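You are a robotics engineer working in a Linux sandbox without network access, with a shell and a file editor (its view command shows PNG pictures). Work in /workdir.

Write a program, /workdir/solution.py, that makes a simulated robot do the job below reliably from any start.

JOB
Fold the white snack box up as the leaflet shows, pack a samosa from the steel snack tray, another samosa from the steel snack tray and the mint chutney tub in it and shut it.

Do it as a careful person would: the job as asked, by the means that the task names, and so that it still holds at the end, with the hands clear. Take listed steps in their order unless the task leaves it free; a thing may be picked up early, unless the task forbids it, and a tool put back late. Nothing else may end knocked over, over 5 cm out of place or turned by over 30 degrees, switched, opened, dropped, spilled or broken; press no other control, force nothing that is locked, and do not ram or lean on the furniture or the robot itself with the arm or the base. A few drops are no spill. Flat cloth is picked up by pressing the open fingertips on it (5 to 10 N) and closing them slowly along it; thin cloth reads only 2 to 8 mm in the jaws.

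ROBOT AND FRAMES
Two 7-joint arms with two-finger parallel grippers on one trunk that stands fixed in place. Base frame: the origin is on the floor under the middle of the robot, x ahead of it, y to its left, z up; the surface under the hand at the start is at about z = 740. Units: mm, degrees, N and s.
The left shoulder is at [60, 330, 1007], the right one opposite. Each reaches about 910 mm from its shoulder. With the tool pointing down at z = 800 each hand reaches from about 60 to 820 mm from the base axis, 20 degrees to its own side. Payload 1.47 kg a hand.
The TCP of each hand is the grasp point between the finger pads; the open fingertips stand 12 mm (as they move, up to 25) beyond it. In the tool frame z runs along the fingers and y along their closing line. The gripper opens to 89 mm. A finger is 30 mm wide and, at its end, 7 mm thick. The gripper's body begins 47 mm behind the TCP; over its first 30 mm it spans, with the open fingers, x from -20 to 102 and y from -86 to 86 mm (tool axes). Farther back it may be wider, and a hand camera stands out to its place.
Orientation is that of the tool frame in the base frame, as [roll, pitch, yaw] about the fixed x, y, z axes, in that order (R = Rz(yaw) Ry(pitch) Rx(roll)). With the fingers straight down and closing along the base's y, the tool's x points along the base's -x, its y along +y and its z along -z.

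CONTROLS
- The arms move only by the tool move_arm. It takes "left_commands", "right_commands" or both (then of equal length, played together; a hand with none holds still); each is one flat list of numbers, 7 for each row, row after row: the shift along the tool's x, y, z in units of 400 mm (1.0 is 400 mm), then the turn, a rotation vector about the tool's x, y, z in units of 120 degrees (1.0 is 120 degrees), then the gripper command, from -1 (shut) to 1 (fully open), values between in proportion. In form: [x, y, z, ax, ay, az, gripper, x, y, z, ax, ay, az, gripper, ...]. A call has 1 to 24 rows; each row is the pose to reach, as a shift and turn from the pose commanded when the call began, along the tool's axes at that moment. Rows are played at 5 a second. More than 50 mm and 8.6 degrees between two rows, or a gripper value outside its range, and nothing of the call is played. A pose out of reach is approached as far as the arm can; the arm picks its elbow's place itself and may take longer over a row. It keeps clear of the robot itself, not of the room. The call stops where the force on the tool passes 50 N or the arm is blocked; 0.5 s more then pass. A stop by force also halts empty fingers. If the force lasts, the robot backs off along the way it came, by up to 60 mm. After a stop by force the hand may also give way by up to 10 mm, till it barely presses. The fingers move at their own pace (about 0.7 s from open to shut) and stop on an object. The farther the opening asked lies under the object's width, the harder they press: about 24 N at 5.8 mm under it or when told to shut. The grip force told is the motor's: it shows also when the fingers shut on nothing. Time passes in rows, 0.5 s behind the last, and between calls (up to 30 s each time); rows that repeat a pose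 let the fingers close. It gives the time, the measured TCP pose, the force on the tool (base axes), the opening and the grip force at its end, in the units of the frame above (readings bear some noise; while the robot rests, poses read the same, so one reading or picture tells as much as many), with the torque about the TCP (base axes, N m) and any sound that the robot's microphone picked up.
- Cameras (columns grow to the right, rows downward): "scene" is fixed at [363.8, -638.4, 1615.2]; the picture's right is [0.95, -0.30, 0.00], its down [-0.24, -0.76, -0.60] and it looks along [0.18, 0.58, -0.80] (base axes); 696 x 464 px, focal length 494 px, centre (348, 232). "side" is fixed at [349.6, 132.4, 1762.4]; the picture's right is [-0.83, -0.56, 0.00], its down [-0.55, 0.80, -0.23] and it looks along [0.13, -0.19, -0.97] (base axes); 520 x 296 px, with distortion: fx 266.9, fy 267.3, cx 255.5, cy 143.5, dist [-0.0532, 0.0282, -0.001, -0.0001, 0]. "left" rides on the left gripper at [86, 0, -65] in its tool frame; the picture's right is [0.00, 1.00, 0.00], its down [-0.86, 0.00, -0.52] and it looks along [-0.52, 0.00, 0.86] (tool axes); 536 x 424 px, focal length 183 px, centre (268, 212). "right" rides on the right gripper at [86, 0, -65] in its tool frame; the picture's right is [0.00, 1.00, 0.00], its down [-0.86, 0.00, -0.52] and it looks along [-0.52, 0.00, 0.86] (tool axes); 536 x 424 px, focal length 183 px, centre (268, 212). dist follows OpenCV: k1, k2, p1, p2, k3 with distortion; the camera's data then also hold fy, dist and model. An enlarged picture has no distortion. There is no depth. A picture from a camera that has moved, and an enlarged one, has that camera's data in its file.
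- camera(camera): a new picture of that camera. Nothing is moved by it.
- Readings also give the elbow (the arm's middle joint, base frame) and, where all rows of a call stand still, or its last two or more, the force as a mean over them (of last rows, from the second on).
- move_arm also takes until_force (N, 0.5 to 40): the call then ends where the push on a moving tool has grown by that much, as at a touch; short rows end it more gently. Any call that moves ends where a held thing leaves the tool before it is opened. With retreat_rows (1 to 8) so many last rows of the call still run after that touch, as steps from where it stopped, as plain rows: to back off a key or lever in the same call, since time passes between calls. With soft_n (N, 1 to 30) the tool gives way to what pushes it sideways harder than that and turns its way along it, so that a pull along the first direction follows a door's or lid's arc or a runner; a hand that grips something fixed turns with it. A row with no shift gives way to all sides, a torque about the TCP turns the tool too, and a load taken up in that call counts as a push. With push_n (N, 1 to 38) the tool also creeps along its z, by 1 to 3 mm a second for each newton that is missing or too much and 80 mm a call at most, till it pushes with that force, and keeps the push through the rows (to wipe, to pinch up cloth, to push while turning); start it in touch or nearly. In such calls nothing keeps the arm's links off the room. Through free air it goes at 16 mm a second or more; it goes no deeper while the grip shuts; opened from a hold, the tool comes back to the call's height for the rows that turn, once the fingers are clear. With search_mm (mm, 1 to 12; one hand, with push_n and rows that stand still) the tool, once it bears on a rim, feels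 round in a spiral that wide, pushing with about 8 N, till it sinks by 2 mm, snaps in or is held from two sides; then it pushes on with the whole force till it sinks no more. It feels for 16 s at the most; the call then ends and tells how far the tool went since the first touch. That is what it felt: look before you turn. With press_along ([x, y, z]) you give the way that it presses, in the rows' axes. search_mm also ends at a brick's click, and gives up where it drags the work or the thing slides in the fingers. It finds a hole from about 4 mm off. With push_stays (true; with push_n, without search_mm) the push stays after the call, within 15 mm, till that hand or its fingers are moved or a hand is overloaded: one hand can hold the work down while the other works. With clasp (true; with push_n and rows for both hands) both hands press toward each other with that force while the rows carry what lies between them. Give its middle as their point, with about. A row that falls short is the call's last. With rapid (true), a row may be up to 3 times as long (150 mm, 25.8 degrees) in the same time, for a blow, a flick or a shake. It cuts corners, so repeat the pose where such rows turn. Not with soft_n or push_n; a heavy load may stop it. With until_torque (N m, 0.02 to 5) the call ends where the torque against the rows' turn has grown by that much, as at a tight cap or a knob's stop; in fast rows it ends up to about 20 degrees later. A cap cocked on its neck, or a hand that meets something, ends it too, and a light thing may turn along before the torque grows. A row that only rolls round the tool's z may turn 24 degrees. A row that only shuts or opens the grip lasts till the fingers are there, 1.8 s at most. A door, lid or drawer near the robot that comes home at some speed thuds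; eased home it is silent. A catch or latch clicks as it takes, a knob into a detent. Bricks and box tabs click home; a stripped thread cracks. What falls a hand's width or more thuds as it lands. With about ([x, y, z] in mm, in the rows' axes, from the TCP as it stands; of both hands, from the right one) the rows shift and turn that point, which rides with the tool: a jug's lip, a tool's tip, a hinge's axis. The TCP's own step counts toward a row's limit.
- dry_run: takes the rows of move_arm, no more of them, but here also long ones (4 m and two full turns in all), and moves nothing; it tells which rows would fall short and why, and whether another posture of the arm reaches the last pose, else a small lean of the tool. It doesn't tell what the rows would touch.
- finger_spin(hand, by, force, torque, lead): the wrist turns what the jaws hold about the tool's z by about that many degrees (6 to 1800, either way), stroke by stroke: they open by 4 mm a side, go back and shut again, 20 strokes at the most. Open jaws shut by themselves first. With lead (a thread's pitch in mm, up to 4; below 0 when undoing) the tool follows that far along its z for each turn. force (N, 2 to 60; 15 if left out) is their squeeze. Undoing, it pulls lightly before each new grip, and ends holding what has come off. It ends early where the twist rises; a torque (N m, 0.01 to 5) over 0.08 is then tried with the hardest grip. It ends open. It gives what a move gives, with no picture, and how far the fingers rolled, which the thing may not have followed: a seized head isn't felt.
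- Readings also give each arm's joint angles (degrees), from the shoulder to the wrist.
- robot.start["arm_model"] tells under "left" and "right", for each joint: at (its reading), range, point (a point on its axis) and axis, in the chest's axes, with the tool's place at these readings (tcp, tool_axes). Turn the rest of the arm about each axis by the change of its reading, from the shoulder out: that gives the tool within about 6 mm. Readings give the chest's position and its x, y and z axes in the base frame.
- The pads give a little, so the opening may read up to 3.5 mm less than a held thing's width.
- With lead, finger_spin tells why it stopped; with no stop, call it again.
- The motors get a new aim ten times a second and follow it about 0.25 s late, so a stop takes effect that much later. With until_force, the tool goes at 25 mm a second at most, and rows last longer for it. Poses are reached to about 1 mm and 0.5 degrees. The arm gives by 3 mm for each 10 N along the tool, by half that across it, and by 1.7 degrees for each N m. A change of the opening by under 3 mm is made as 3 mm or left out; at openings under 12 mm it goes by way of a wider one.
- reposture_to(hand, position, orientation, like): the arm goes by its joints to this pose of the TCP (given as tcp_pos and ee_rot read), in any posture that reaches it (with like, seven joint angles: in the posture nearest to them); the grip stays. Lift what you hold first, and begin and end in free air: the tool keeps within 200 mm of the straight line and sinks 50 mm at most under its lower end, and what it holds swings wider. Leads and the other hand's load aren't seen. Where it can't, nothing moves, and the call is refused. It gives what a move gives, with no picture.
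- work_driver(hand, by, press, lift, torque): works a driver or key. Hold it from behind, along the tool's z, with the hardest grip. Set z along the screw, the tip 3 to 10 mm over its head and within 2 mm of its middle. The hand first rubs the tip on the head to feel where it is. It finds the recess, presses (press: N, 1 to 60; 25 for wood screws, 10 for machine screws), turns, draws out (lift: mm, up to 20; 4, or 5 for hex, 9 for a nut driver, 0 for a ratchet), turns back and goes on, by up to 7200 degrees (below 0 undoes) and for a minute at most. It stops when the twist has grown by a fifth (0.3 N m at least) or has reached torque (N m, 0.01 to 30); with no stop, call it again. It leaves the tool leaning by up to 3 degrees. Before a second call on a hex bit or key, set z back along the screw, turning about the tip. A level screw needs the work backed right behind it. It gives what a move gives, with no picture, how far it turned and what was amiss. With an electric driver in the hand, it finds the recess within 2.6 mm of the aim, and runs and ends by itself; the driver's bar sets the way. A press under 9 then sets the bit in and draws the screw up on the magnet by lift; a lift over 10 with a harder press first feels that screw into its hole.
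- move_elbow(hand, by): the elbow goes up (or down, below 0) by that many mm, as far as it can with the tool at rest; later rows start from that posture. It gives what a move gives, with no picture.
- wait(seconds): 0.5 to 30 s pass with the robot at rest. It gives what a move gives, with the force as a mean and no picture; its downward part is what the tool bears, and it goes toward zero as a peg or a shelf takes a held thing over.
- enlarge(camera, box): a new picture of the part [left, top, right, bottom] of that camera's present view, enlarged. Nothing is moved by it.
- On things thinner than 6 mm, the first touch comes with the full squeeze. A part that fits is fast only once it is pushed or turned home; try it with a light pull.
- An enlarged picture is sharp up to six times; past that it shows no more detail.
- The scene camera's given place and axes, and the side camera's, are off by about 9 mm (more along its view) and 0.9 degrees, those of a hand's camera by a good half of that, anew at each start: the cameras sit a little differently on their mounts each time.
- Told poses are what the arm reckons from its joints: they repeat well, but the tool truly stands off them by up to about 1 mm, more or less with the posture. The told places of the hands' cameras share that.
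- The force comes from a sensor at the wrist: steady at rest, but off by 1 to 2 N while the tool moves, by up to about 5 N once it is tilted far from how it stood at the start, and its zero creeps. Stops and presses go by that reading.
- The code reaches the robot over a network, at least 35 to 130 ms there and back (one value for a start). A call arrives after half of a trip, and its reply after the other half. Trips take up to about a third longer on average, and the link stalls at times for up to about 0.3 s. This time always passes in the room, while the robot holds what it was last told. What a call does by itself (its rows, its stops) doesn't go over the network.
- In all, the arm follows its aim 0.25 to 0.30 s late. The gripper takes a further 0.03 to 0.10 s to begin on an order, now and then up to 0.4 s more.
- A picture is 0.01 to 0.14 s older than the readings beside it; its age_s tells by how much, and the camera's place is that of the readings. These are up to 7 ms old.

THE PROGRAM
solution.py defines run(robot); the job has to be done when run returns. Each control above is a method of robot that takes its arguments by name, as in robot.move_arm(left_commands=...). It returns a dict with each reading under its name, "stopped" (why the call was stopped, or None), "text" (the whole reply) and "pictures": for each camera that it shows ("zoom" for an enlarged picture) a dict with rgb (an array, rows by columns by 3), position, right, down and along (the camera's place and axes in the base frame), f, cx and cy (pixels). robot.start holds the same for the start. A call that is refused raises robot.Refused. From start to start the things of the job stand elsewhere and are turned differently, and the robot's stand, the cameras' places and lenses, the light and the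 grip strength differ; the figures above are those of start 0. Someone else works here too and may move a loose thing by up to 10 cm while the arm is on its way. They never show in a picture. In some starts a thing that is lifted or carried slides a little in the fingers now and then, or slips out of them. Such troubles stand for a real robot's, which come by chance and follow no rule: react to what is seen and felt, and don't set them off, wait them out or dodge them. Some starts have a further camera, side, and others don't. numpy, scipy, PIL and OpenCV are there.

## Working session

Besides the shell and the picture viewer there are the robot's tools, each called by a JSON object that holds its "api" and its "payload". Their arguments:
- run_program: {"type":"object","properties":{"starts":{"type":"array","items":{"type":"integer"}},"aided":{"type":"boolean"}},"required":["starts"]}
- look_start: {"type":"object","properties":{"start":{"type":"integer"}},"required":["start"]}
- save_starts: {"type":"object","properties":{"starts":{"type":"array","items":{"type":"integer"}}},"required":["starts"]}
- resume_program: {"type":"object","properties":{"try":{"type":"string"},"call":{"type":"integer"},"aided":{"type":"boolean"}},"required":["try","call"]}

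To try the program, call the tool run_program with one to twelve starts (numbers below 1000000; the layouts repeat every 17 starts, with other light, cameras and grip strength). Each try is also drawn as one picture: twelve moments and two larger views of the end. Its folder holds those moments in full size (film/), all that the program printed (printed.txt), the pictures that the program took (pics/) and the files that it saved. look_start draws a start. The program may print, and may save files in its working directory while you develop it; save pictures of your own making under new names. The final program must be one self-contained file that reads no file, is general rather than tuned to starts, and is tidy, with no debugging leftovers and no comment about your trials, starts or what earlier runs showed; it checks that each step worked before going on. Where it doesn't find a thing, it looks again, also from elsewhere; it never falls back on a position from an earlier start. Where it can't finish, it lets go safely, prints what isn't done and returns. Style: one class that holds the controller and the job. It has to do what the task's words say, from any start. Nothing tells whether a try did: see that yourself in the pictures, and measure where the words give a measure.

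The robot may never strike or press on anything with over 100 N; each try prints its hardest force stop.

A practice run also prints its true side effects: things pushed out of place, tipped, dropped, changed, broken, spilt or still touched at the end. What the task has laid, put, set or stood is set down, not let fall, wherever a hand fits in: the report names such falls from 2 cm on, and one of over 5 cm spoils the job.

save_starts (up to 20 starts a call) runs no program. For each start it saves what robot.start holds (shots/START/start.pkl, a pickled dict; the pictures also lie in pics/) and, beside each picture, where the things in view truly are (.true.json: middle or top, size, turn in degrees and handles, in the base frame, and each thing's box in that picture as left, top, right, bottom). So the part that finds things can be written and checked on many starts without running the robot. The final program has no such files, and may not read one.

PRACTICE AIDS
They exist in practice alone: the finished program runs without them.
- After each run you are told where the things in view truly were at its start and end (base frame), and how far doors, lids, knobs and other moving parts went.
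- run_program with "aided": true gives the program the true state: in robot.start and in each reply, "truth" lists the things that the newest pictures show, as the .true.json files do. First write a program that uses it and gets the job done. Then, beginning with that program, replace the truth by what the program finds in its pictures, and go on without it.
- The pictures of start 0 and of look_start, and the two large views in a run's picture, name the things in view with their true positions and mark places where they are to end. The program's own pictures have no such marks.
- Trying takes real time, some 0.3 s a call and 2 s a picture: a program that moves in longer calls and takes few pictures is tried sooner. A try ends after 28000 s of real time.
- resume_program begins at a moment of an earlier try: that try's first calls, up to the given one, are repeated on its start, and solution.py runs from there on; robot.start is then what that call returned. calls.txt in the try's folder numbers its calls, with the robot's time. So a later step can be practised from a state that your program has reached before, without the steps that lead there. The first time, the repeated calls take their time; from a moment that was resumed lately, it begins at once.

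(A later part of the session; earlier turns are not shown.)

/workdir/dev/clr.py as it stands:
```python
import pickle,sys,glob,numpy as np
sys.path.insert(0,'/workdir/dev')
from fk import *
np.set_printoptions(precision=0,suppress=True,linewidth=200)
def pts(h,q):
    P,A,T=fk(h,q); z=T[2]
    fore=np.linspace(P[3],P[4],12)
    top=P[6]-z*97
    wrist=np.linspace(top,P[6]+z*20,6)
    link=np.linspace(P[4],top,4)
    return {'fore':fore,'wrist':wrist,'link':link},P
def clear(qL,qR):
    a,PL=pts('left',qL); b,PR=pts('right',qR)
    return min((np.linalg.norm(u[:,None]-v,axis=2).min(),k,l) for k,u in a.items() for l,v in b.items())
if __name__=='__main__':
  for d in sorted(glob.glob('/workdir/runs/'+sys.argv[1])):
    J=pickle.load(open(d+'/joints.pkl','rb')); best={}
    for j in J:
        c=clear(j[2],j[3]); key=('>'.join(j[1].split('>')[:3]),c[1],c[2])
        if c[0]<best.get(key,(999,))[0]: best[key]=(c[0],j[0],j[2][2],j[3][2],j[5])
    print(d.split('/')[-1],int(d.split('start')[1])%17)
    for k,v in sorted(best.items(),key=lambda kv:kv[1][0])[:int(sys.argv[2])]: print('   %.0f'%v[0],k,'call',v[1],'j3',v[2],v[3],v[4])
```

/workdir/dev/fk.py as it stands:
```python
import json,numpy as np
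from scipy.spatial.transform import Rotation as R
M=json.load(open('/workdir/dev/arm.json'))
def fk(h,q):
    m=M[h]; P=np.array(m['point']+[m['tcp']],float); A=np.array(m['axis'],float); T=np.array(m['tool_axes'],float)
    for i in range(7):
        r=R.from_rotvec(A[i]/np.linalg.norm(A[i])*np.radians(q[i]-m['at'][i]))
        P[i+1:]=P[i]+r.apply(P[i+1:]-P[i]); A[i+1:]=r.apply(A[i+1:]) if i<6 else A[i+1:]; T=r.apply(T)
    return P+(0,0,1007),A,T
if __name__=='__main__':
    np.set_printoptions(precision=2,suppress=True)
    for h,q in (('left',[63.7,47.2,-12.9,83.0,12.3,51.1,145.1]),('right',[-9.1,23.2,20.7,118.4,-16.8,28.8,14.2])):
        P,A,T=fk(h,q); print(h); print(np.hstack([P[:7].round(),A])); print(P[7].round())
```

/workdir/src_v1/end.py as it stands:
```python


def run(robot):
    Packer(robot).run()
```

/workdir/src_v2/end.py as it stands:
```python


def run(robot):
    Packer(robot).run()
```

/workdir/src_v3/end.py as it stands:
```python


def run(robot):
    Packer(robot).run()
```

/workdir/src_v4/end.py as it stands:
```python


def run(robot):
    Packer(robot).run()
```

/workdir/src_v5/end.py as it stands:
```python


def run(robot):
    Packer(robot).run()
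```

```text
truly, parts that move: white snack box right side turns from 90 (shut) to 0 (open) degrees: 0 at the start, 0 to 154.4 on the way, 90.1 at the end; white snack box back wall turns from 90 (shut) to 0 (open) degrees: -0 at the start, -0 to 90.4 on the way, 87.9 at the end; white snack box front wall turns from 90 (shut) to 0 (open) degrees: -0 at the start, -0.2 to 90.6 on the way, 89.5 at the end; white snack box right back ear turns from 90 (shut) to 0 (open) degrees: 0 at the start, -46.2 to 154 on the way, 89.5 at the end; white snack box right front ear turns from 90 (shut) to 0 (open) degrees: -0 at the start, -46.3 to 154.2 on the way, 89.6 at the end; white snack box wall top turns from 90 (shut) to 0 (open) degrees: -0 at the start, -0 to 91.8 on the way, 87.3 at the end; white snack box left side turns from 90 (shut) to 0 (open) degrees: -0 at the start, -0 to 155.5 on the way, 90.1 at the end; white snack box inner wall turns from 90 (shut) to 0 (open) degrees: -0 at the start, -0 to 139.6 on the way, 92 at the end
The box is folded, packed and shut.
END 779.3 || front:90 top:87 inn:92 back:88 lid:93 flap:87 NS:90 NW:96 NBE:90 NFE:90 FS:90 FW:95 FBE:90 FFE:90 @475,-121,177

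start 287: the program ran to its end; ended at 782 s after 376 calls; force stops 0; side effects: none; picture: runs/110_start287/film.png
truly, at the start (base frame, mm): white snack box middle [555.0, -158.0, 741.0], turned 159.0 degrees; samosa middle [765.0, 139.0, 754.0], turned 52.0 degrees; white snack box inside top [554.0, -159.0, 742.0], turned 159.0 degrees; samosa middle [703.0, 196.0, 754.0], turned 102.0 degrees; mint chutney tub middle [647.0, 264.0, 756.0], turned 44.0 degrees; white snack box right side middle [439.0, -114.0, 741.0], turned to 0.0 degrees (shut 90.0, open 0.0); white snack box right back ear middle [401.0, -214.0, 741.0], turned to 0.0 degrees (shut 90.0, open 0.0); white snack box right front ear middle [477.0, -15.0, 741.0], turned to -0.0 degrees (shut 90.0, open 0.0); white snack box back wall middle [517.0, -259.0, 741.0], turned to -0.0 degrees (shut 90.0, open 0.0); white snack box front wall middle [593.0, -58.0, 741.0], turned to -0.0 degrees (shut 90.0, open 0.0); white snack box wall top middle [604.0, -29.0, 741.0], turned to -0.0 degrees (shut 90.0, open 0.0); white snack box right lid wing middle [371.0, -319.0, 741.0], turned to 0.0 degrees (shut 90.0, open 0.0); white snack box inner wall middle [614.0, -1.0, 741.0], turned to -0.0 degrees (shut 90.0, open 0.0); white snack box lid middle [480.0, -356.0, 741.0], turned to 0.0 degrees (shut 90.0, open 0.0); white snack box left side middle [671.0, -202.0, 741.0], turned to 0.0 degrees (shut 90.0, open 0.0); white snack box left back ear middle [633.0, -302.0, 741.0], turned to 0.0 degrees (shut 90.0, open 0.0)
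truly, at the end (base frame, mm): white snack box middle [517.0, -74.0, 741.0], turned -173.0 degrees; samosa middle [465.0, -105.0, 752.0], turned 126.0 degrees; samosa middle [561.0, -82.0, 752.0], turned 7.0 degrees; mint chutney tub middle [513.0, -50.0, 754.0], turned 65.0 degrees; white snack box wall top middle [507.0, 3.0, 797.0], turned to 86.3 degrees (shut 90.0, open 0.0); white snack box lid flap middle [508.0, -4.0, 773.0], turned to 87.7 degrees (shut 90.0, open 0.0); white snack box front wall middle [507.0, 5.0, 769.0], turned to 89.5 degrees (shut 90.0, open 0.0); white snack box inner wall middle [508.0, 0.0, 770.0], turned to 93.0 degrees (shut 90.0, open 0.0); white snack box left front ear middle [573.0, 11.0, 769.0], turned to 89.6 degrees (shut 90.0, open 0.0); white snack box lid middle [518.0, -80.0, 797.0], turned to 92.2 degrees (shut 90.0, open 0.0); white snack box left lid wing middle [607.0, -65.0, 775.0], turned to 94.7 degrees (shut 90.0, open 0.0); white snack box right lid wing middle [428.0, -87.0, 775.0], turned to 96.0 degrees (shut 90.0, open 0.0); white snack box left side middle [612.0, -63.0, 769.0], turned to 90.2 degrees (shut 90.0, open 0.0); white snack box right side middle [422.0, -86.0, 769.0], turned to 90.1 degrees (shut 90.0, open 0.0); white snack box back wall middle [527.0, -154.0, 769.0], turned to 87.9 degrees (shut 90.0, open 0.0); white snack box left back ear middle [593.0, -143.0, 769.0], turned to 89.5 degrees (shut 90.0, open 0.0)
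truly, parts that move: white snack box right side turns from 90 (shut) to 0 (open) degrees: 0 at the start, 0 to 155.2 on the way, 90.1 at the end; white snack box right back ear turns from 90 (shut) to 0 (open) degrees: 0 at the start, -49.8 to 154 on the way, 89.5 at the end; white snack box right front ear turns from 90 (shut) to 0 (open) degrees: -0 at the start, -49.8 to 153.2 on the way, 89.6 at the end; white snack box back wall turns from 90 (shut) to 0 (open) degrees: -0 at the start, -0 to 90.4 on the way, 87.9 at the end; white snack box front wall turns from 90 (shut) to 0 (open) degrees: -0 at the start, -0.1 to 90.5 on the way, 89.5 at the end; white snack box wall top turns from 90 (shut) to 0 (open) degrees: -0 at the start, -0 to 91.6 on the way, 86.3 at the end; white snack box right lid wing turns from 90 (shut) to 0 (open) degrees: 0 at the start, 0 to 164 on the way, 96 at the end; white snack box inner wall turns from 90 (shut) to 0 (open) degrees: -0 at the start, -0 to 140.2 on the way, 93 at the end
The box is folded, packed and shut.
END 782.2 || front:90 top:86 inn:93 back:88 lid:92 flap:88 NS:90 NW:96 NBE:90 NFE:90 FS:90 FW:95 FBE:90 FFE:90 @517,-74,187
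```

```bash
cd /workdir; python3 dev/summ.py '110_*' | tail -40; grep FAILED runs/110_*/log.txt; python3 dev/clr.py '110_*' 2 | tail -30
```

```text
start225 drags 2 pull 0 pry 7 bends 0 ears 4 lock 3 picks 3 looks 4 Fswing 3 FAILED 0 maxerr [2.6 4.5 0.7] heard ['click, click '] NS:90(-0) FS:91(+1) flap:84(-2) FW:98(+1) NW:95(+0) NS:90(+7) FS:90(-4) flap:88(-14)
start232 drags 4 pull 0 pry 6 bends 1 ears 4 lock 3 picks 3 looks 3 Fswing 2 FAILED 0 maxerr [6.1 6.2 0.8] heard ['click, click '] NS:90(+0) FS:92(+1) FS:87(+1) flap:86(-2) FW:98(+1) NW:96(+0) NS:90(+7) FS:90(-5)
start237 drags 2 pull 0 pry 8 bends 1 ears 4 lock 3 picks 3 looks 4 Fswing 1 FAILED 0 maxerr [5.1 4.  0.5] heard ['click, click '] NS:92(+0) NS:88(+0) FS:91(+0) flap:85(-2) FW:96(+0) NW:96(+0) NS:90(+7) FS:90(-4) flap:88(-14)
start247 drags 6 pull 0 pry 8 bends 1 ears 4 lock 3 picks 3 looks 3 Fswing 2 FAILED 0 maxerr [4.  2.3 1. ] heard ['click, click '] NS:91(+0) FS:91(+1) FS:87(+2) flap:85(-3) FW:95(+1) NW:96(-0) NS:90(+7) flap:87(-5)
start250 drags 4 pull 0 pry 10 bends 0 ears 4 lock 3 picks 3 looks 4 Fswing 2 FAILED 0 maxerr [3.4 1.8 0.4] heard ['click, click '] NS:91(-0) FS:91(+0) flap:84(-2) FW:96(+0) NW:96(+0) NS:91(+6) flap:87(-5)
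start252 drags 4 pull 0 pry 7 bends 0 ears 4 lock 3 picks 3 looks 5 Fswing 3 FAILED 0 maxerr [1.6 4.6 0.8] heard ['click, click '] NS:92(+0) FS:92(-1) flap:85(-2) FW:96(+1) NW:96(+0) flap:87(-13)
start262 drags 2 pull 0 pry 8 bends 0 ears 4 lock 3 picks 3 looks 3 Fswing 2 FAILED 0 maxerr [2.8 2.  0.9] heard ['click, click '] NS:90(+0) FS:91(+0) flap:86(-2) FW:96(+1) NW:96(-0) NS:90(+7) FW:96(+7) flap:88(-4)
start263 drags 2 pull 0 pry 7 bends 0 ears 4 lock 3 picks 3 looks 3 Fswing 2 FAILED 0 maxerr [2.3 6.4 1.4] heard ['click, click '] NS:89(+0) FS:91(+0) flap:84(-2) FW:96(-0) NW:94(-0) NS:90(+5) flap:87(-14)
start270 drags 2 pull 0 pry 6 bends 0 ears 4 lock 3 picks 3 looks 4 Fswing 1 FAILED 0 maxerr [4.2 3.5 0.5] heard ['click, click '] NS:90(+0) FS:91(-0) flap:85(-2) FW:95(-0) NW:96(+0) flap:85(-4) flap:85(-4) NW:96(+9) flap:85(-4) flap:85(-4) NS:90(+6) flap:85(-4) flap:85(-4) flap:85(-4) flap:85(-4) flap:85(-4) NW:96(+18) FW:95(-4) flap:88(-16)
start280 drags 2 pull 0 pry 6 bends 0 ears 4 lock 3 picks 3 looks 3 Fswing 1 FAILED 0 maxerr [1.7 2.1 0.7] heard ['click, click '] NS:90(+0) FS:91(+0) flap:85(-1) FW:98(+1) NW:97(-0) NS:90(+6) NW:97(+13) flap:88(-5)
start284 drags 2 pull 0 pry 6 bends 0 ears 4 lock 3 picks 3 looks 3 Fswing 2 FAILED 0 maxerr [1.9 1.7 0.7] heard ['click, click '] NS:90(+0) FS:92(-2) flap:84(-2) FW:95(+0) NW:96(+0) NW:96(+8) NS:90(+6) flap:87(-5)
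start287 drags 2 pull 0 pry 7 bends 0 ears 4 lock 3 picks 3 looks 3 Fswing 2 FAILED 0 maxerr [2.3 4.  0.5] heard ['click, click '] NS:90(-0) FS:91(+0) flap:86(-2) FW:95(+0) NW:96(-0) NS:90(+5) FW:95(-4) flap:88(-9)
110_start237 16
   117 ('fold>pry', 'link', 'link') call 77 j3 -12.1 39.0 [ 441. -175.  179.]
   119 ('fold>pry>press', 'link', 'link') call 41 j3 -12.1 2.9 [ 437. -174.  178.]
110_start247 9
   110 ('fold>pry', 'link', 'link') call 99 j3 -12.9 44.9 [ 516. -153.  193.]
   115 ('fold>pry>press', 'link', 'link') call 97 j3 -13.0 42.9 [ 516. -153.  193.]
110_start250 12
   115 ('fold>pry', 'link', 'link') call 53 j3 -14.3 7.4 [ 469. -140.  179.]
   116 ('fold>pry>press', 'link', 'link') call 51 j3 -14.3 7.8 [ 469. -140.  179.]
110_start252 14
   111 ('fold>pry', 'link', 'link') call 53 j3 -15.6 10.6 [ 475. -112.  179.]
   113 ('fold>pry>press', 'link', 'link') call 51 j3 -15.6 11.0 [ 475. -112.  179.]
110_start262 7
   118 ('fold>pry', 'link', 'link') call 76 j3 -6.8 42.8 [ 406. -186.  182.]
   124 ('fold>pry>press', 'link', 'link') call 48 j3 -6.8 -0.3 [ 403. -186.  181.]
110_start263 8
   101 ('turn_ear', 'wrist', 'fore') call 131 j3 -10.0 121.2 [ 423. -156.  180.]
   101 ('turn_ear>wait', 'wrist', 'fore') call 132 j3 -10.0 121.2 [ 423. -156.  180.]
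110_start270 15
   115 ('fold>pry', 'link', 'link') call 43 j3 -16.3 1.5 [519. -88. 187.]
   117 ('fold>pry>press', 'link', 'link') call 41 j3 -16.2 1.8 [519. -88. 187.]
110_start280 8
   116 ('fold>pry', 'link', 'link') call 61 j3 -10.2 40.0 [ 413. -151.  186.]
   120 ('fold_front>raise_front', 'wrist', 'link') call 138 j3 -7.4 57.1 [ 409. -148.  186.]
110_start284 12
   111 ('fold>pry', 'link', 'link') call 43 j3 -15.0 4.0 [ 476. -132.  177.]
   111 ('fold>pry>press', 'link', 'link') call 41 j3 -14.9 4.6 [ 476. -132.  177.]
110_start287 15
   114 ('fold>pry', 'link', 'link') call 69 j3 -13.6 38.4 [526. -88. 187.]
   116 ('fold>pry>press', 'link', 'link') call 40 j3 -13.8 2.8 [523. -88. 186.]
```

```bash
cd /workdir; cat dev/mk2.sh; sh dev/mk2.sh src/end.py; cp solution.py dev/final_v4.py; cp -r src src_v6; wc solution.py; awk 'length>132' solution.py | wc -l; python3 -c "import ast;ast.parse(open('solution.py').read())"; diff dev/final_v3.py solution.py
```

```text
cd /workdir; cat src/p[1-9].py "$@" > solution.py; python3 -c "import ast;ast.parse(open('solution.py').read())"
 1543  9834 82256 solution.py
0
457c457,458
<         hidden[:3], hidden[int(view.centre[1] + 0.8 * view.f):], hidden[:, :3], hidden[:, -3:] = 1, 1, 1, 1
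---
>         gripper_body = int(self.project(view, view.position + view.axes @ (0, 38, 47.5))[1])
>         hidden[:3], hidden[min(gripper_body, len(hidden) - 3):], hidden[:, :3], hidden[:, -3:] = 1, 1, 1, 1
1296c1297
<         self.inspect(hand, 262)
---
>         self.inspect(hand, 262, 'back wall')
1311c1312
<         self.inspect(holder, 20, 'back wall')
---
>         self.inspect(hand, 262, 'back wall')
```

{"api": "run_program", "payload": {"starts": [290,291,292,293,294,295,296,297,298,299,300,301]}}

```text
start 290: the program ran to its end; ended at 847 s after 403 calls; force stops 0; side effects: none; picture: runs/111_start290/film.png
truly, at the start (base frame, mm): white snack box middle [440.0, -240.0, 741.0], turned 180.0 degrees; samosa middle [380.0, 48.0, 754.0], turned -49.0 degrees; white snack box inside top [440.0, -242.0, 742.0], turned 180.0 degrees; samosa middle [447.0, 98.0, 754.0], turned 1.0 degrees; mint chutney tub middle [524.0, 142.0, 756.0], turned -57.0 degrees; steel snack tray middle [449.0, 92.0, 746.0], turned -57.0 degrees; white snack box inner wall middle [440.0, -72.0, 741.0], turned to -0.0 degrees (shut 90.0, open 0.0); white snack box wall top middle [440.0, -102.0, 741.0], turned to -0.0 degrees (shut 90.0, open 0.0); white snack box back wall middle [440.0, -348.0, 741.0], turned to -0.0 degrees (shut 90.0, open 0.0); white snack box right side middle [316.0, -240.0, 741.0], turned to -0.0 degrees (shut 90.0, open 0.0); white snack box front wall middle [440.0, -133.0, 741.0], turned to -0.0 degrees (shut 90.0, open 0.0); white snack box left side middle [564.0, -241.0, 741.0], turned to 0.0 degrees (shut 90.0, open 0.0); white snack box right back ear middle [316.0, -347.0, 741.0], turned to 0.0 degrees (shut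 90.0, open 0.0); white snack box right front ear middle [316.0, -133.0, 741.0], turned to -0.0 degrees (shut 90.0, open 0.0); white snack box left back ear middle [563.0, -347.0, 741.0], turned to 0.0 degrees (shut 90.0, open 0.0); white snack box left front ear middle [564.0, -134.0, 741.0], turned to -0.0 degrees (shut 90.0, open 0.0)
truly, at the end (base frame, mm): white snack box middle [481.0, -141.0, 741.0], turned 169.0 degrees; samosa middle [431.0, -144.0, 752.0], turned -11.0 degrees; white snack box inside top [481.0, -142.0, 742.0], turned 169.0 degrees; samosa middle [522.0, -161.0, 752.0], turned -12.0 degrees; mint chutney tub middle [485.0, -116.0, 754.0], turned -68.0 degrees; white snack box wall top middle [496.0, -64.0, 797.0], turned to 86.9 degrees (shut 90.0, open 0.0); white snack box lid flap middle [494.0, -71.0, 774.0], turned to 88.0 degrees (shut 90.0, open 0.0); white snack box front wall middle [496.0, -62.0, 769.0], turned to 89.5 degrees (shut 90.0, open 0.0); white snack box inner wall middle [495.0, -67.0, 770.0], turned to 92.4 degrees (shut 90.0, open 0.0); white snack box left front ear middle [561.0, -77.0, 769.0], turned to 89.6 degrees (shut 90.0, open 0.0); white snack box right front ear middle [430.0, -52.0, 769.0], turned to 89.6 degrees (shut 90.0, open 0.0); white snack box lid middle [480.0, -146.0, 797.0], turned to 91.9 degrees (shut 90.0, open 0.0); white snack box left lid wing middle [570.0, -159.0, 775.0], turned to 95.3 degrees (shut 90.0, open 0.0); white snack box right lid wing middle [392.0, -126.0, 775.0], turned to 95.8 degrees (shut 90.0, open 0.0); steel snack tray middle [449.0, 93.0, 746.0], turned -57.0 degrees; white snack box left side middle [576.0, -159.0, 769.0], turned to 89.6 degrees (shut 90.0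, open 0.0)
truly, parts that move: white snack box inner wall turns from 90 (shut) to 0 (open) degrees: -0 at the start, -0 to 134.7 on the way, 92.4 at the end; white snack box wall top turns from 90 (shut) to 0 (open) degrees: -0 at the start, -0 to 91.9 on the way, 86.9 at the end; white snack box back wall turns from 90 (shut) to 0 (open) degrees: -0 at the start, -0.1 to 90.4 on the way, 87.9 at the end; white snack box right side turns from 90 (shut) to 0 (open) degrees: -0 at the start, -0 to 155.7 on the way, 89.9 at the end; white snack box front wall turns from 90 (shut) to 0 (open) degrees: -0 at the start, -0.1 to 90.5 on the way, 89.5 at the end; white snack box left side turns from 90 (shut) to 0 (open) degrees: 0 at the start, 0 to 155.4 on the way, 89.6 at the end; white snack box right back ear turns from 90 (shut) to 0 (open) degrees: 0 at the start, -51.9 to 154.8 on the way, 89.5 at the end; white snack box right front ear turns from 90 (shut) to 0 (open) degrees: -0 at the start, -51.9 to 152.4 on the way, 89.6 at the end
The box is folded, packed and shut.

start 291: the program ran to its end; ended at 850 s after 396 calls; force stops 0; side effects: none; picture: runs/111_start291/film.png
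truly, at the start (base frame, mm): white snack box middle [384.0, -26.0, 741.0], turned -178.0 degrees; samosa middle [483.0, 214.0, 756.0], turned 91.0 degrees; white snack box inside top [384.0, -27.0, 742.0], turned -178.0 degrees; samosa middle [400.0, 219.0, 756.0], turned 141.0 degrees; mint chutney tub middle [313.0, 236.0, 757.0], turned 83.0 degrees; white snack box left side middle [508.0, -21.0, 741.0], turned to 0.0 degrees (shut 90.0, open 0.0); white snack box left back ear middle [511.0, -128.0, 741.0], turned to 0.0 degrees (shut 90.0, open 0.0); white snack box left front ear middle [504.0, 85.0, 741.0], turned to -0.0 degrees (shut 90.0, open 0.0); white snack box back wall middle [387.0, -133.0, 741.0], turned to 0.1 degrees (shut 90.0, open 0.0); white snack box front wall middle [380.0, 82.0, 741.0], turned to 0.0 degrees (shut 90.0, open 0.0); roti cloth middle [506.0, 581.0, 753.0], its own corners [[430.0, 586.0, 741.0], [506.0, 628.0, 741.0], [632.0, 632.0, 741.0], [519.0, 531.0, 741.0]], 30% lying open; white snack box wall top middle [379.0, 112.0, 741.0], turned to -0.1 degrees (shut 90.0, open 0.0); white snack box inner wall middle [378.0, 142.0, 741.0], turned to -0.1 degrees (shut 90.0, open 0.0); white snack box right side middle [260.0, -30.0, 741.0], turned to -0.0 degrees (shut 90.0, open 0.0); white snack box left lid wing middle [506.0, -237.0, 741.0], turned to 0.0 degrees (shut 90.0, open 0.0); white snack box lid middle [391.0, -237.0, 741.0], turned to -0.1 degrees (shut 90.0, open 0.0)
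truly, at the end (base frame, mm): white snack box middle [434.0, -98.0, 741.0], turned -176.0 degrees; samosa middle [392.0, -126.0, 752.0], turned -116.0 degrees; white snack box inside top [434.0, -100.0, 742.0], turned -176.0 degrees; samosa middle [478.0, -107.0, 752.0], turned 5.0 degrees; mint chutney tub middle [432.0, -72.0, 754.0], turned 103.0 degrees; white snack box wall top middle [428.0, -21.0, 797.0], turned to 87.7 degrees (shut 90.0, open 0.0); white snack box lid flap middle [429.0, -27.0, 773.0], turned to 87.8 degrees (shut 90.0, open 0.0); white snack box front wall middle [428.0, -19.0, 769.0], turned to 89.5 degrees (shut 90.0, open 0.0); white snack box inner wall middle [428.0, -24.0, 770.0], turned to 91.5 degrees (shut 90.0, open 0.0); white snack box left front ear middle [495.0, -16.0, 769.0], turned to 89.6 degrees (shut 90.0, open 0.0); white snack box right front ear middle [362.0, -26.0, 768.0], turned to 89.6 degrees (shut 90.0, open 0.0); white snack box lid middle [435.0, -104.0, 797.0], turned to 92.1 degrees (shut 90.0, open 0.0); white snack box right lid wing middle [344.0, -107.0, 775.0], turned to 96.1 degrees (shut 90.0, open 0.0); white snack box left lid wing middle [525.0, -93.0, 775.0], turned to 95.2 degrees (shut 90.0, open 0.0); white snack box right side middle [339.0, -106.0, 769.0], turned to 90.9 degrees (shut 90.0, open 0.0); white snack box left side middle [530.0, -91.0, 769.0], turned to 90.2 degrees (shut 90.0, open 0.0)
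truly, parts that move: white snack box left side turns from 90 (shut) to 0 (open) degrees: 0 at the start, 0 to 153.9 on the way, 90.2 at the end; white snack box left back ear turns from 90 (shut) to 0 (open) degrees: 0 at the start, -43.6 to 153.5 on the way, 89.5 at the end; white snack box left front ear turns from 90 (shut) to 0 (open) degrees: -0 at the start, -43.6 to 153 on the way, 89.6 at the end; white snack box back wall turns from 90 (shut) to 0 (open) degrees: 0.1 at the start, 0 to 90.4 on the way, 87.9 at the end; white snack box front wall turns from 90 (shut) to 0 (open) degrees: 0 at the start, -0.1 to 90.6 on the way, 89.5 at the end; white snack box wall top turns from 90 (shut) to 0 (open) degrees: -0.1 at the start, -0.1 to 91.4 on the way, 87.7 at the end; white snack box inner wall turns from 90 (shut) to 0 (open) degrees: -0.1 at the start, -0.1 to 141.8 on the way, 91.5 at the end; white snack box right side turns from 90 (shut) to 0 (open) degrees: -0 at the start, -0 to 154.8 on the way, 90.9 at the end
The box is folded, packed and shut.

start 292: the program ran to its end; ended at 828 s after 398 calls; force stops 0; side effects: none; picture: runs/111_start292/film.png
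truly, at the start (base frame, mm): white snack box middle [382.0, -186.0, 741.0], turned -174.0 degrees; samosa middle [564.0, 197.0, 754.0], turned 92.0 degrees; white snack box inside top [382.0, -187.0, 742.0], turned -174.0 degrees; samosa middle [615.0, 130.0, 754.0], turned 42.0 degrees; mint chutney tub middle [520.0, 274.0, 756.0], turned 34.0 degrees; white snack box left front ear middle [494.0, -67.0, 741.0], turned to -0.0 degrees (shut 90.0, open 0.0); white snack box left side middle [506.0, -173.0, 741.0], turned to 0.0 degrees (shut 90.0, open 0.0); white snack box front wall middle [371.0, -79.0, 741.0], turned to -0.0 degrees (shut 90.0, open 0.0); white snack box wall top middle [368.0, -49.0, 741.0], turned to -0.0 degrees (shut 90.0, open 0.0); white snack box inner wall middle [364.0, -19.0, 741.0], turned to -0.0 degrees (shut 90.0, open 0.0); snack box leaflet middle [708.0, -205.0, 873.0], turned -101.0 degrees; white snack box left back ear middle [517.0, -279.0, 741.0], turned to 0.0 degrees (shut 90.0, open 0.0); white snack box back wall middle [394.0, -293.0, 741.0], turned to -0.0 degrees (shut 90.0, open 0.0); steel snack tray middle [570.0, 199.0, 746.0], turned 34.0 degrees; white snack box right front ear middle [248.0, -93.0, 741.0], turned to -0.0 degrees (shut 90.0, open 0.0); white snack box right side middle [259.0, -199.0, 741.0], turned to -0.0 degrees (shut 90.0, open 0.0)
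truly, at the end (base frame, mm): white snack box middle [395.0, -177.0, 741.0], turned -176.0 degrees; samosa middle [341.0, -207.0, 752.0], turned 123.0 degrees; white snack box inside top [395.0, -178.0, 742.0], turned -176.0 degrees; samosa middle [439.0, -190.0, 752.0], turned 4.0 degrees; mint chutney tub middle [391.0, -155.0, 754.0], turned 52.0 degrees; white snack box wall top middle [390.0, -100.0, 797.0], turned to 87.2 degrees (shut 90.0, open 0.0); white snack box lid flap middle [390.0, -106.0, 774.0], turned to 88.0 degrees (shut 90.0, open 0.0); white snack box front wall middle [389.0, -98.0, 769.0], turned to 89.5 degrees (shut 90.0, open 0.0); white snack box inner wall middle [390.0, -103.0, 770.0], turned to 92.0 degrees (shut 90.0, open 0.0); white snack box right front ear middle [323.0, -104.0, 769.0], turned to 89.6 degrees (shut 90.0, open 0.0); white snack box left front ear middle [456.0, -96.0, 769.0], turned to 89.6 degrees (shut 90.0, open 0.0); white snack box lid middle [395.0, -183.0, 797.0], turned to 91.8 degrees (shut 90.0, open 0.0); white snack box right lid wing middle [305.0, -185.0, 776.0], turned to 96.5 degrees (shut 90.0, open 0.0); white snack box left lid wing middle [485.0, -173.0, 776.0], turned to 95.5 degrees (shut 90.0, open 0.0); white snack box right side middle [299.0, -184.0, 769.0], turned to 90.1 degrees (shut 90.0, open 0.0); white snack box left side middle [490.0, -171.0, 769.0], turned to 90.2 degrees (shut 90.0, open 0.0)
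truly, parts that move: white snack box left front ear turns from 90 (shut) to 0 (open) degrees: -0 at the start, -44.5 to 154.1 on the way, 89.6 at the end; white snack box left side turns from 90 (shut) to 0 (open) degrees: 0 at the start, 0 to 154.1 on the way, 90.2 at the end; white snack box front wall turns from 90 (shut) to 0 (open) degrees: -0 at the start, -0.1 to 90.6 on the way, 89.5 at the end; white snack box wall top turns from 90 (shut) to 0 (open) degrees: -0 at the start, -0 to 90.9 on the way, 87.2 at the end; white snack box inner wall turns from 90 (shut) to 0 (open) degrees: -0 at the start, -0 to 139.1 on the way, 92 at the end; white snack box left back ear turns from 90 (shut) to 0 (open) degrees: 0 at the start, -44.4 to 154.1 on the way, 89.5 at the end; white snack box back wall turns from 90 (shut) to 0 (open) degrees: -0 at the start, -0 to 90.4 on the way, 87.9 at the end; white snack box right front ear turns from 90 (shut) to 0 (open) degrees: -0 at the start, -57.5 to 154.2 on the way, 89.6 at the end
The box is folded, packed and shut.

start 293: the program ran to its end; ended at 837 s after 393 calls; force stops 0; side effects: none; picture: runs/111_start293/film.png
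truly, at the start (base frame, mm): white snack box middle [408.0, -214.0, 741.0], turned -175.0 degrees; samosa middle [552.0, 200.0, 754.0], turned 127.0 degrees; white snack box inside top [408.0, -216.0, 742.0], turned -175.0 degrees; samosa middle [632.0, 175.0, 754.0], turned 77.0 degrees; mint chutney tub middle [472.0, 237.0, 756.0], turned 69.0 degrees; snack box leaflet middle [717.0, -186.0, 873.0], turned -102.0 degrees; white snack box left side middle [532.0, -203.0, 741.0], turned to 0.0 degrees (shut 90.0, open 0.0); white snack box left back ear middle [541.0, -309.0, 741.0], turned to 0.0 degrees (shut 90.0, open 0.0); white snack box back wall middle [418.0, -322.0, 741.0], turned to -0.0 degrees (shut 90.0, open 0.0); white snack box left front ear middle [521.0, -97.0, 741.0], turned to -0.0 degrees (shut 90.0, open 0.0); white snack box left lid wing middle [542.0, -418.0, 741.0], turned to 0.0 degrees (shut 90.0, open 0.0); white snack box front wall middle [398.0, -107.0, 741.0], turned to -0.0 degrees (shut 90.0, open 0.0); steel snack tray middle [556.0, 205.0, 746.0], turned 69.0 degrees; white snack box lid middle [428.0, -425.0, 741.0], turned to 0.0 degrees (shut 90.0, open 0.0); white snack box wall top middle [395.0, -77.0, 741.0], turned to 0.0 degrees (shut 90.0, open 0.0); white snack box inner wall middle [392.0, -47.0, 741.0], turned to 0.0 degrees (shut 90.0, open 0.0)
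truly, at the end (base frame, mm): white snack box middle [407.0, -161.0, 741.0], turned -178.0 degrees; white snack box inside top [407.0, -162.0, 742.0], turned -178.0 degrees; samosa middle [449.0, -175.0, 752.0], turned 2.0 degrees; mint chutney tub middle [404.0, -140.0, 754.0], turned 86.0 degrees; white snack box wall top middle [403.0, -83.0, 797.0], turned to 87.7 degrees (shut 90.0, open 0.0); white snack box lid flap middle [404.0, -90.0, 772.0], turned to 87.6 degrees (shut 90.0, open 0.0); white snack box front wall middle [403.0, -81.0, 769.0], turned to 89.5 degrees (shut 90.0, open 0.0); white snack box inner wall middle [403.0, -86.0, 770.0], turned to 91.5 degrees (shut 90.0, open 0.0); white snack box left front ear middle [470.0, -81.0, 769.0], turned to 89.6 degrees (shut 90.0, open 0.0); white snack box right front ear middle [337.0, -86.0, 768.0], turned to 89.6 degrees (shut 90.0, open 0.0); white snack box lid middle [407.0, -167.0, 797.0], turned to 92.3 degrees (shut 90.0, open 0.0); white snack box left lid wing middle [497.0, -159.0, 775.0], turned to 95.5 degrees (shut 90.0, open 0.0); white snack box right lid wing middle [316.0, -167.0, 775.0], turned to 95.7 degrees (shut 90.0, open 0.0); white snack box left side middle [503.0, -157.0, 769.0], turned to 89.8 degrees (shut 90.0, open 0.0); white snack box right side middle [311.0, -165.0, 769.0], turned to 91.0 degrees (shut 90.0, open 0.0); white snack box back wall middle [410.0, -242.0, 769.0], turned to 87.9 degrees (shut 90.0, open 0.0)
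truly, parts that move: white snack box left side turns from 90 (shut) to 0 (open) degrees: 0 at the start, 0 to 154.5 on the way, 89.8 at the end; white snack box left back ear turns from 90 (shut) to 0 (open) degrees: 0 at the start, -46.9 to 154.2 on the way, 89.5 at the end; white snack box back wall turns from 90 (shut) to 0 (open) degrees: -0 at the start, -0 to 90.5 on the way, 87.9 at the end; white snack box left front ear turns from 90 (shut) to 0 (open) degrees: -0 at the start, -46.9 to 153.8 on the way, 89.6 at the end; white snack box left lid wing turns from 90 (shut) to 0 (open) degrees: 0 at the start, 0 to 163.9 on the way, 95.5 at the end; white snack box front wall turns from 90 (shut) to 0 (open) degrees: -0 at the start, -0.2 to 90.6 on the way, 89.5 at the end; white snack box lid turns from 90 (shut) to 0 (open) degrees: 0 at the start, -1.7 to 92.3 on the way, 92.3 at the end; white snack box wall top turns from 90 (shut) to 0 (open) degrees: 0 at the start, -0.5 to 92 on the way, 87.7 at the end
The box is folded, packed and shut.

start 294: the program ran to its end; ended at 932 s after 441 calls; force stops 0; side effects: none; picture: runs/111_start294/film.png
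truly, at the start (base frame, mm): white snack box middle [509.0, -240.0, 741.0], turned -20.0 degrees; samosa middle [543.0, 192.0, 754.0], turned -46.0 degrees; white snack box inside top [509.0, -238.0, 742.0], turned -20.0 degrees; samosa middle [461.0, 208.0, 754.0], turned -96.0 degrees; mint chutney tub middle [627.0, 165.0, 756.0], turned -104.0 degrees; white snack box left side middle [392.0, -197.0, 741.0], turned to 0.0 degrees (shut 90.0, open 0.0); steel snack tray middle [540.0, 187.0, 746.0], turned -104.0 degrees; white snack box left back ear middle [429.0, -97.0, 741.0], turned to 0.0 degrees (shut 90.0, open 0.0); white snack box left front ear middle [356.0, -297.0, 741.0], turned to -0.0 degrees (shut 90.0, open 0.0); white snack box back wall middle [545.0, -138.0, 741.0], turned to -0.0 degrees (shut 90.0, open 0.0); white snack box left lid wing middle [475.0, 2.0, 741.0], turned to 0.0 degrees (shut 90.0, open 0.0); white snack box front wall middle [472.0, -341.0, 741.0], turned to -0.0 degrees (shut 90.0, open 0.0); white snack box wall top middle [461.0, -369.0, 741.0], turned to 0.0 degrees (shut 90.0, open 0.0); white snack box lid flap middle [615.0, 53.0, 741.0], turned to -0.0 degrees (shut 90.0, open 0.0); white snack box inner wall middle [451.0, -397.0, 741.0], turned to 0.0 degrees (shut 90.0, open 0.0); white snack box lid middle [581.0, -41.0, 741.0], turned to 0.0 degrees (shut 90.0, open 0.0)
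truly, at the end (base frame, mm): white snack box middle [499.0, -91.0, 741.0], turned -167.0 degrees; samosa middle [454.0, -116.0, 752.0], turned 13.0 degrees; white snack box inside top [500.0, -92.0, 742.0], turned -167.0 degrees; samosa middle [545.0, -95.0, 752.0], turned 14.0 degrees; mint chutney tub middle [492.0, -69.0, 754.0], turned -77.0 degrees; white snack box wall top middle [482.0, -15.0, 797.0], turned to 87.7 degrees (shut 90.0, open 0.0); white snack box lid flap middle [483.0, -21.0, 774.0], turned to 88.2 degrees (shut 90.0, open 0.0); white snack box front wall middle [481.0, -13.0, 769.0], turned to 89.5 degrees (shut 90.0, open 0.0); white snack box inner wall middle [482.0, -18.0, 770.0], turned to 91.6 degrees (shut 90.0, open 0.0); white snack box left front ear middle [547.0, 0.0, 769.0], turned to 89.6 degrees (shut 90.0, open 0.0); white snack box lid middle [501.0, -96.0, 798.0], turned to 91.6 degrees (shut 90.0, open 0.0); white snack box right lid wing middle [412.0, -113.0, 776.0], turned to 95.4 degrees (shut 90.0, open 0.0); white snack box left lid wing middle [587.0, -72.0, 776.0], turned to 96.1 degrees (shut 90.0, open 0.0); white snack box right side middle [406.0, -113.0, 769.0], turned to 89.8 degrees (shut 90.0, open 0.0); white snack box left side middle [593.0, -69.0, 769.0], turned to 89.8 degrees (shut 90.0, open 0.0); steel snack tray middle [540.0, 187.0, 746.0], turned -104.0 degrees
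truly, parts that move: white snack box left side turns from 90 (shut) to 0 (open) degrees: 0 at the start, -0.1 to 154.2 on the way, 89.8 at the end; white snack box left back ear turns from 90 (shut) to 0 (open) degrees: 0 at the start, -44.9 to 153.2 on the way, 89.5 at the end; white snack box left front ear turns from 90 (shut) to 0 (open) degrees: -0 at the start, -45 to 154.4 on the way, 89.6 at the end; white snack box back wall turns from 90 (shut) to 0 (open) degrees: -0 at the start, -0 to 90.4 on the way, 87.9 at the end; white snack box left lid wing turns from 90 (shut) to 0 (open) degrees: 0 at the start, 0 to 164.2 on the way, 96.1 at the end; white snack box front wall turns from 90 (shut) to 0 (open) degrees: -0 at the start, -0.2 to 90.6 on the way, 89.5 at the end; white snack box wall top turns from 90 (shut) to 0 (open) degrees: 0 at the start, -0.5 to 91.2 on the way, 87.7 at the end; white snack box lid flap turns from 90 (shut) to 0 (open) degrees: -0 at the start, -0 to 148.3 on the way, 88.2 at the end
The box is folded, packed and shut.

start 295: the program ran to its end; ended at 825 s after 371 calls; force stops 0; side effects: none; picture: runs/111_start295/film.png
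truly, at the start (base frame, mm): white snack box middle [595.0, -82.0, 741.0], turned -174.0 degrees; samosa middle [689.0, 252.0, 754.0], turned -131.0 degrees; white snack box inside top [595.0, -83.0, 742.0], turned -174.0 degrees; samosa middle [748.0, 193.0, 754.0], turned -81.0 degrees; mint chutney tub middle [803.0, 123.0, 756.0], turned -139.0 degrees; white snack box right side middle [472.0, -94.0, 741.0], turned to -0.0 degrees (shut 90.0, open 0.0); white snack box right back ear middle [482.0, -200.0, 741.0], turned to 0.0 degrees (shut 90.0, open 0.0); white snack box right front ear middle [462.0, 12.0, 741.0], turned to -0.0 degrees (shut 90.0, open 0.0); white snack box back wall middle [606.0, -190.0, 741.0], turned to -0.0 degrees (shut 90.0, open 0.0); white snack box front wall middle [585.0, 25.0, 741.0], turned to -0.0 degrees (shut 90.0, open 0.0); white snack box wall top middle [582.0, 55.0, 741.0], turned to -0.0 degrees (shut 90.0, open 0.0); white snack box right lid wing middle [502.0, -308.0, 741.0], turned to 0.0 degrees (shut 90.0, open 0.0); white snack box inner wall middle [579.0, 85.0, 741.0], turned to -0.0 degrees (shut 90.0, open 0.0); white snack box lid middle [616.0, -293.0, 741.0], turned to 0.0 degrees (shut 90.0, open 0.0); white snack box left side middle [719.0, -70.0, 741.0], turned to 0.0 degrees (shut 90.0, open 0.0); roti cloth middle [606.0, 531.0, 753.0], its own corners [[530.0, 536.0, 741.0], [606.0, 578.0, 741.0], [732.0, 582.0, 741.0], [619.0, 480.0, 741.0]], 30% lying open
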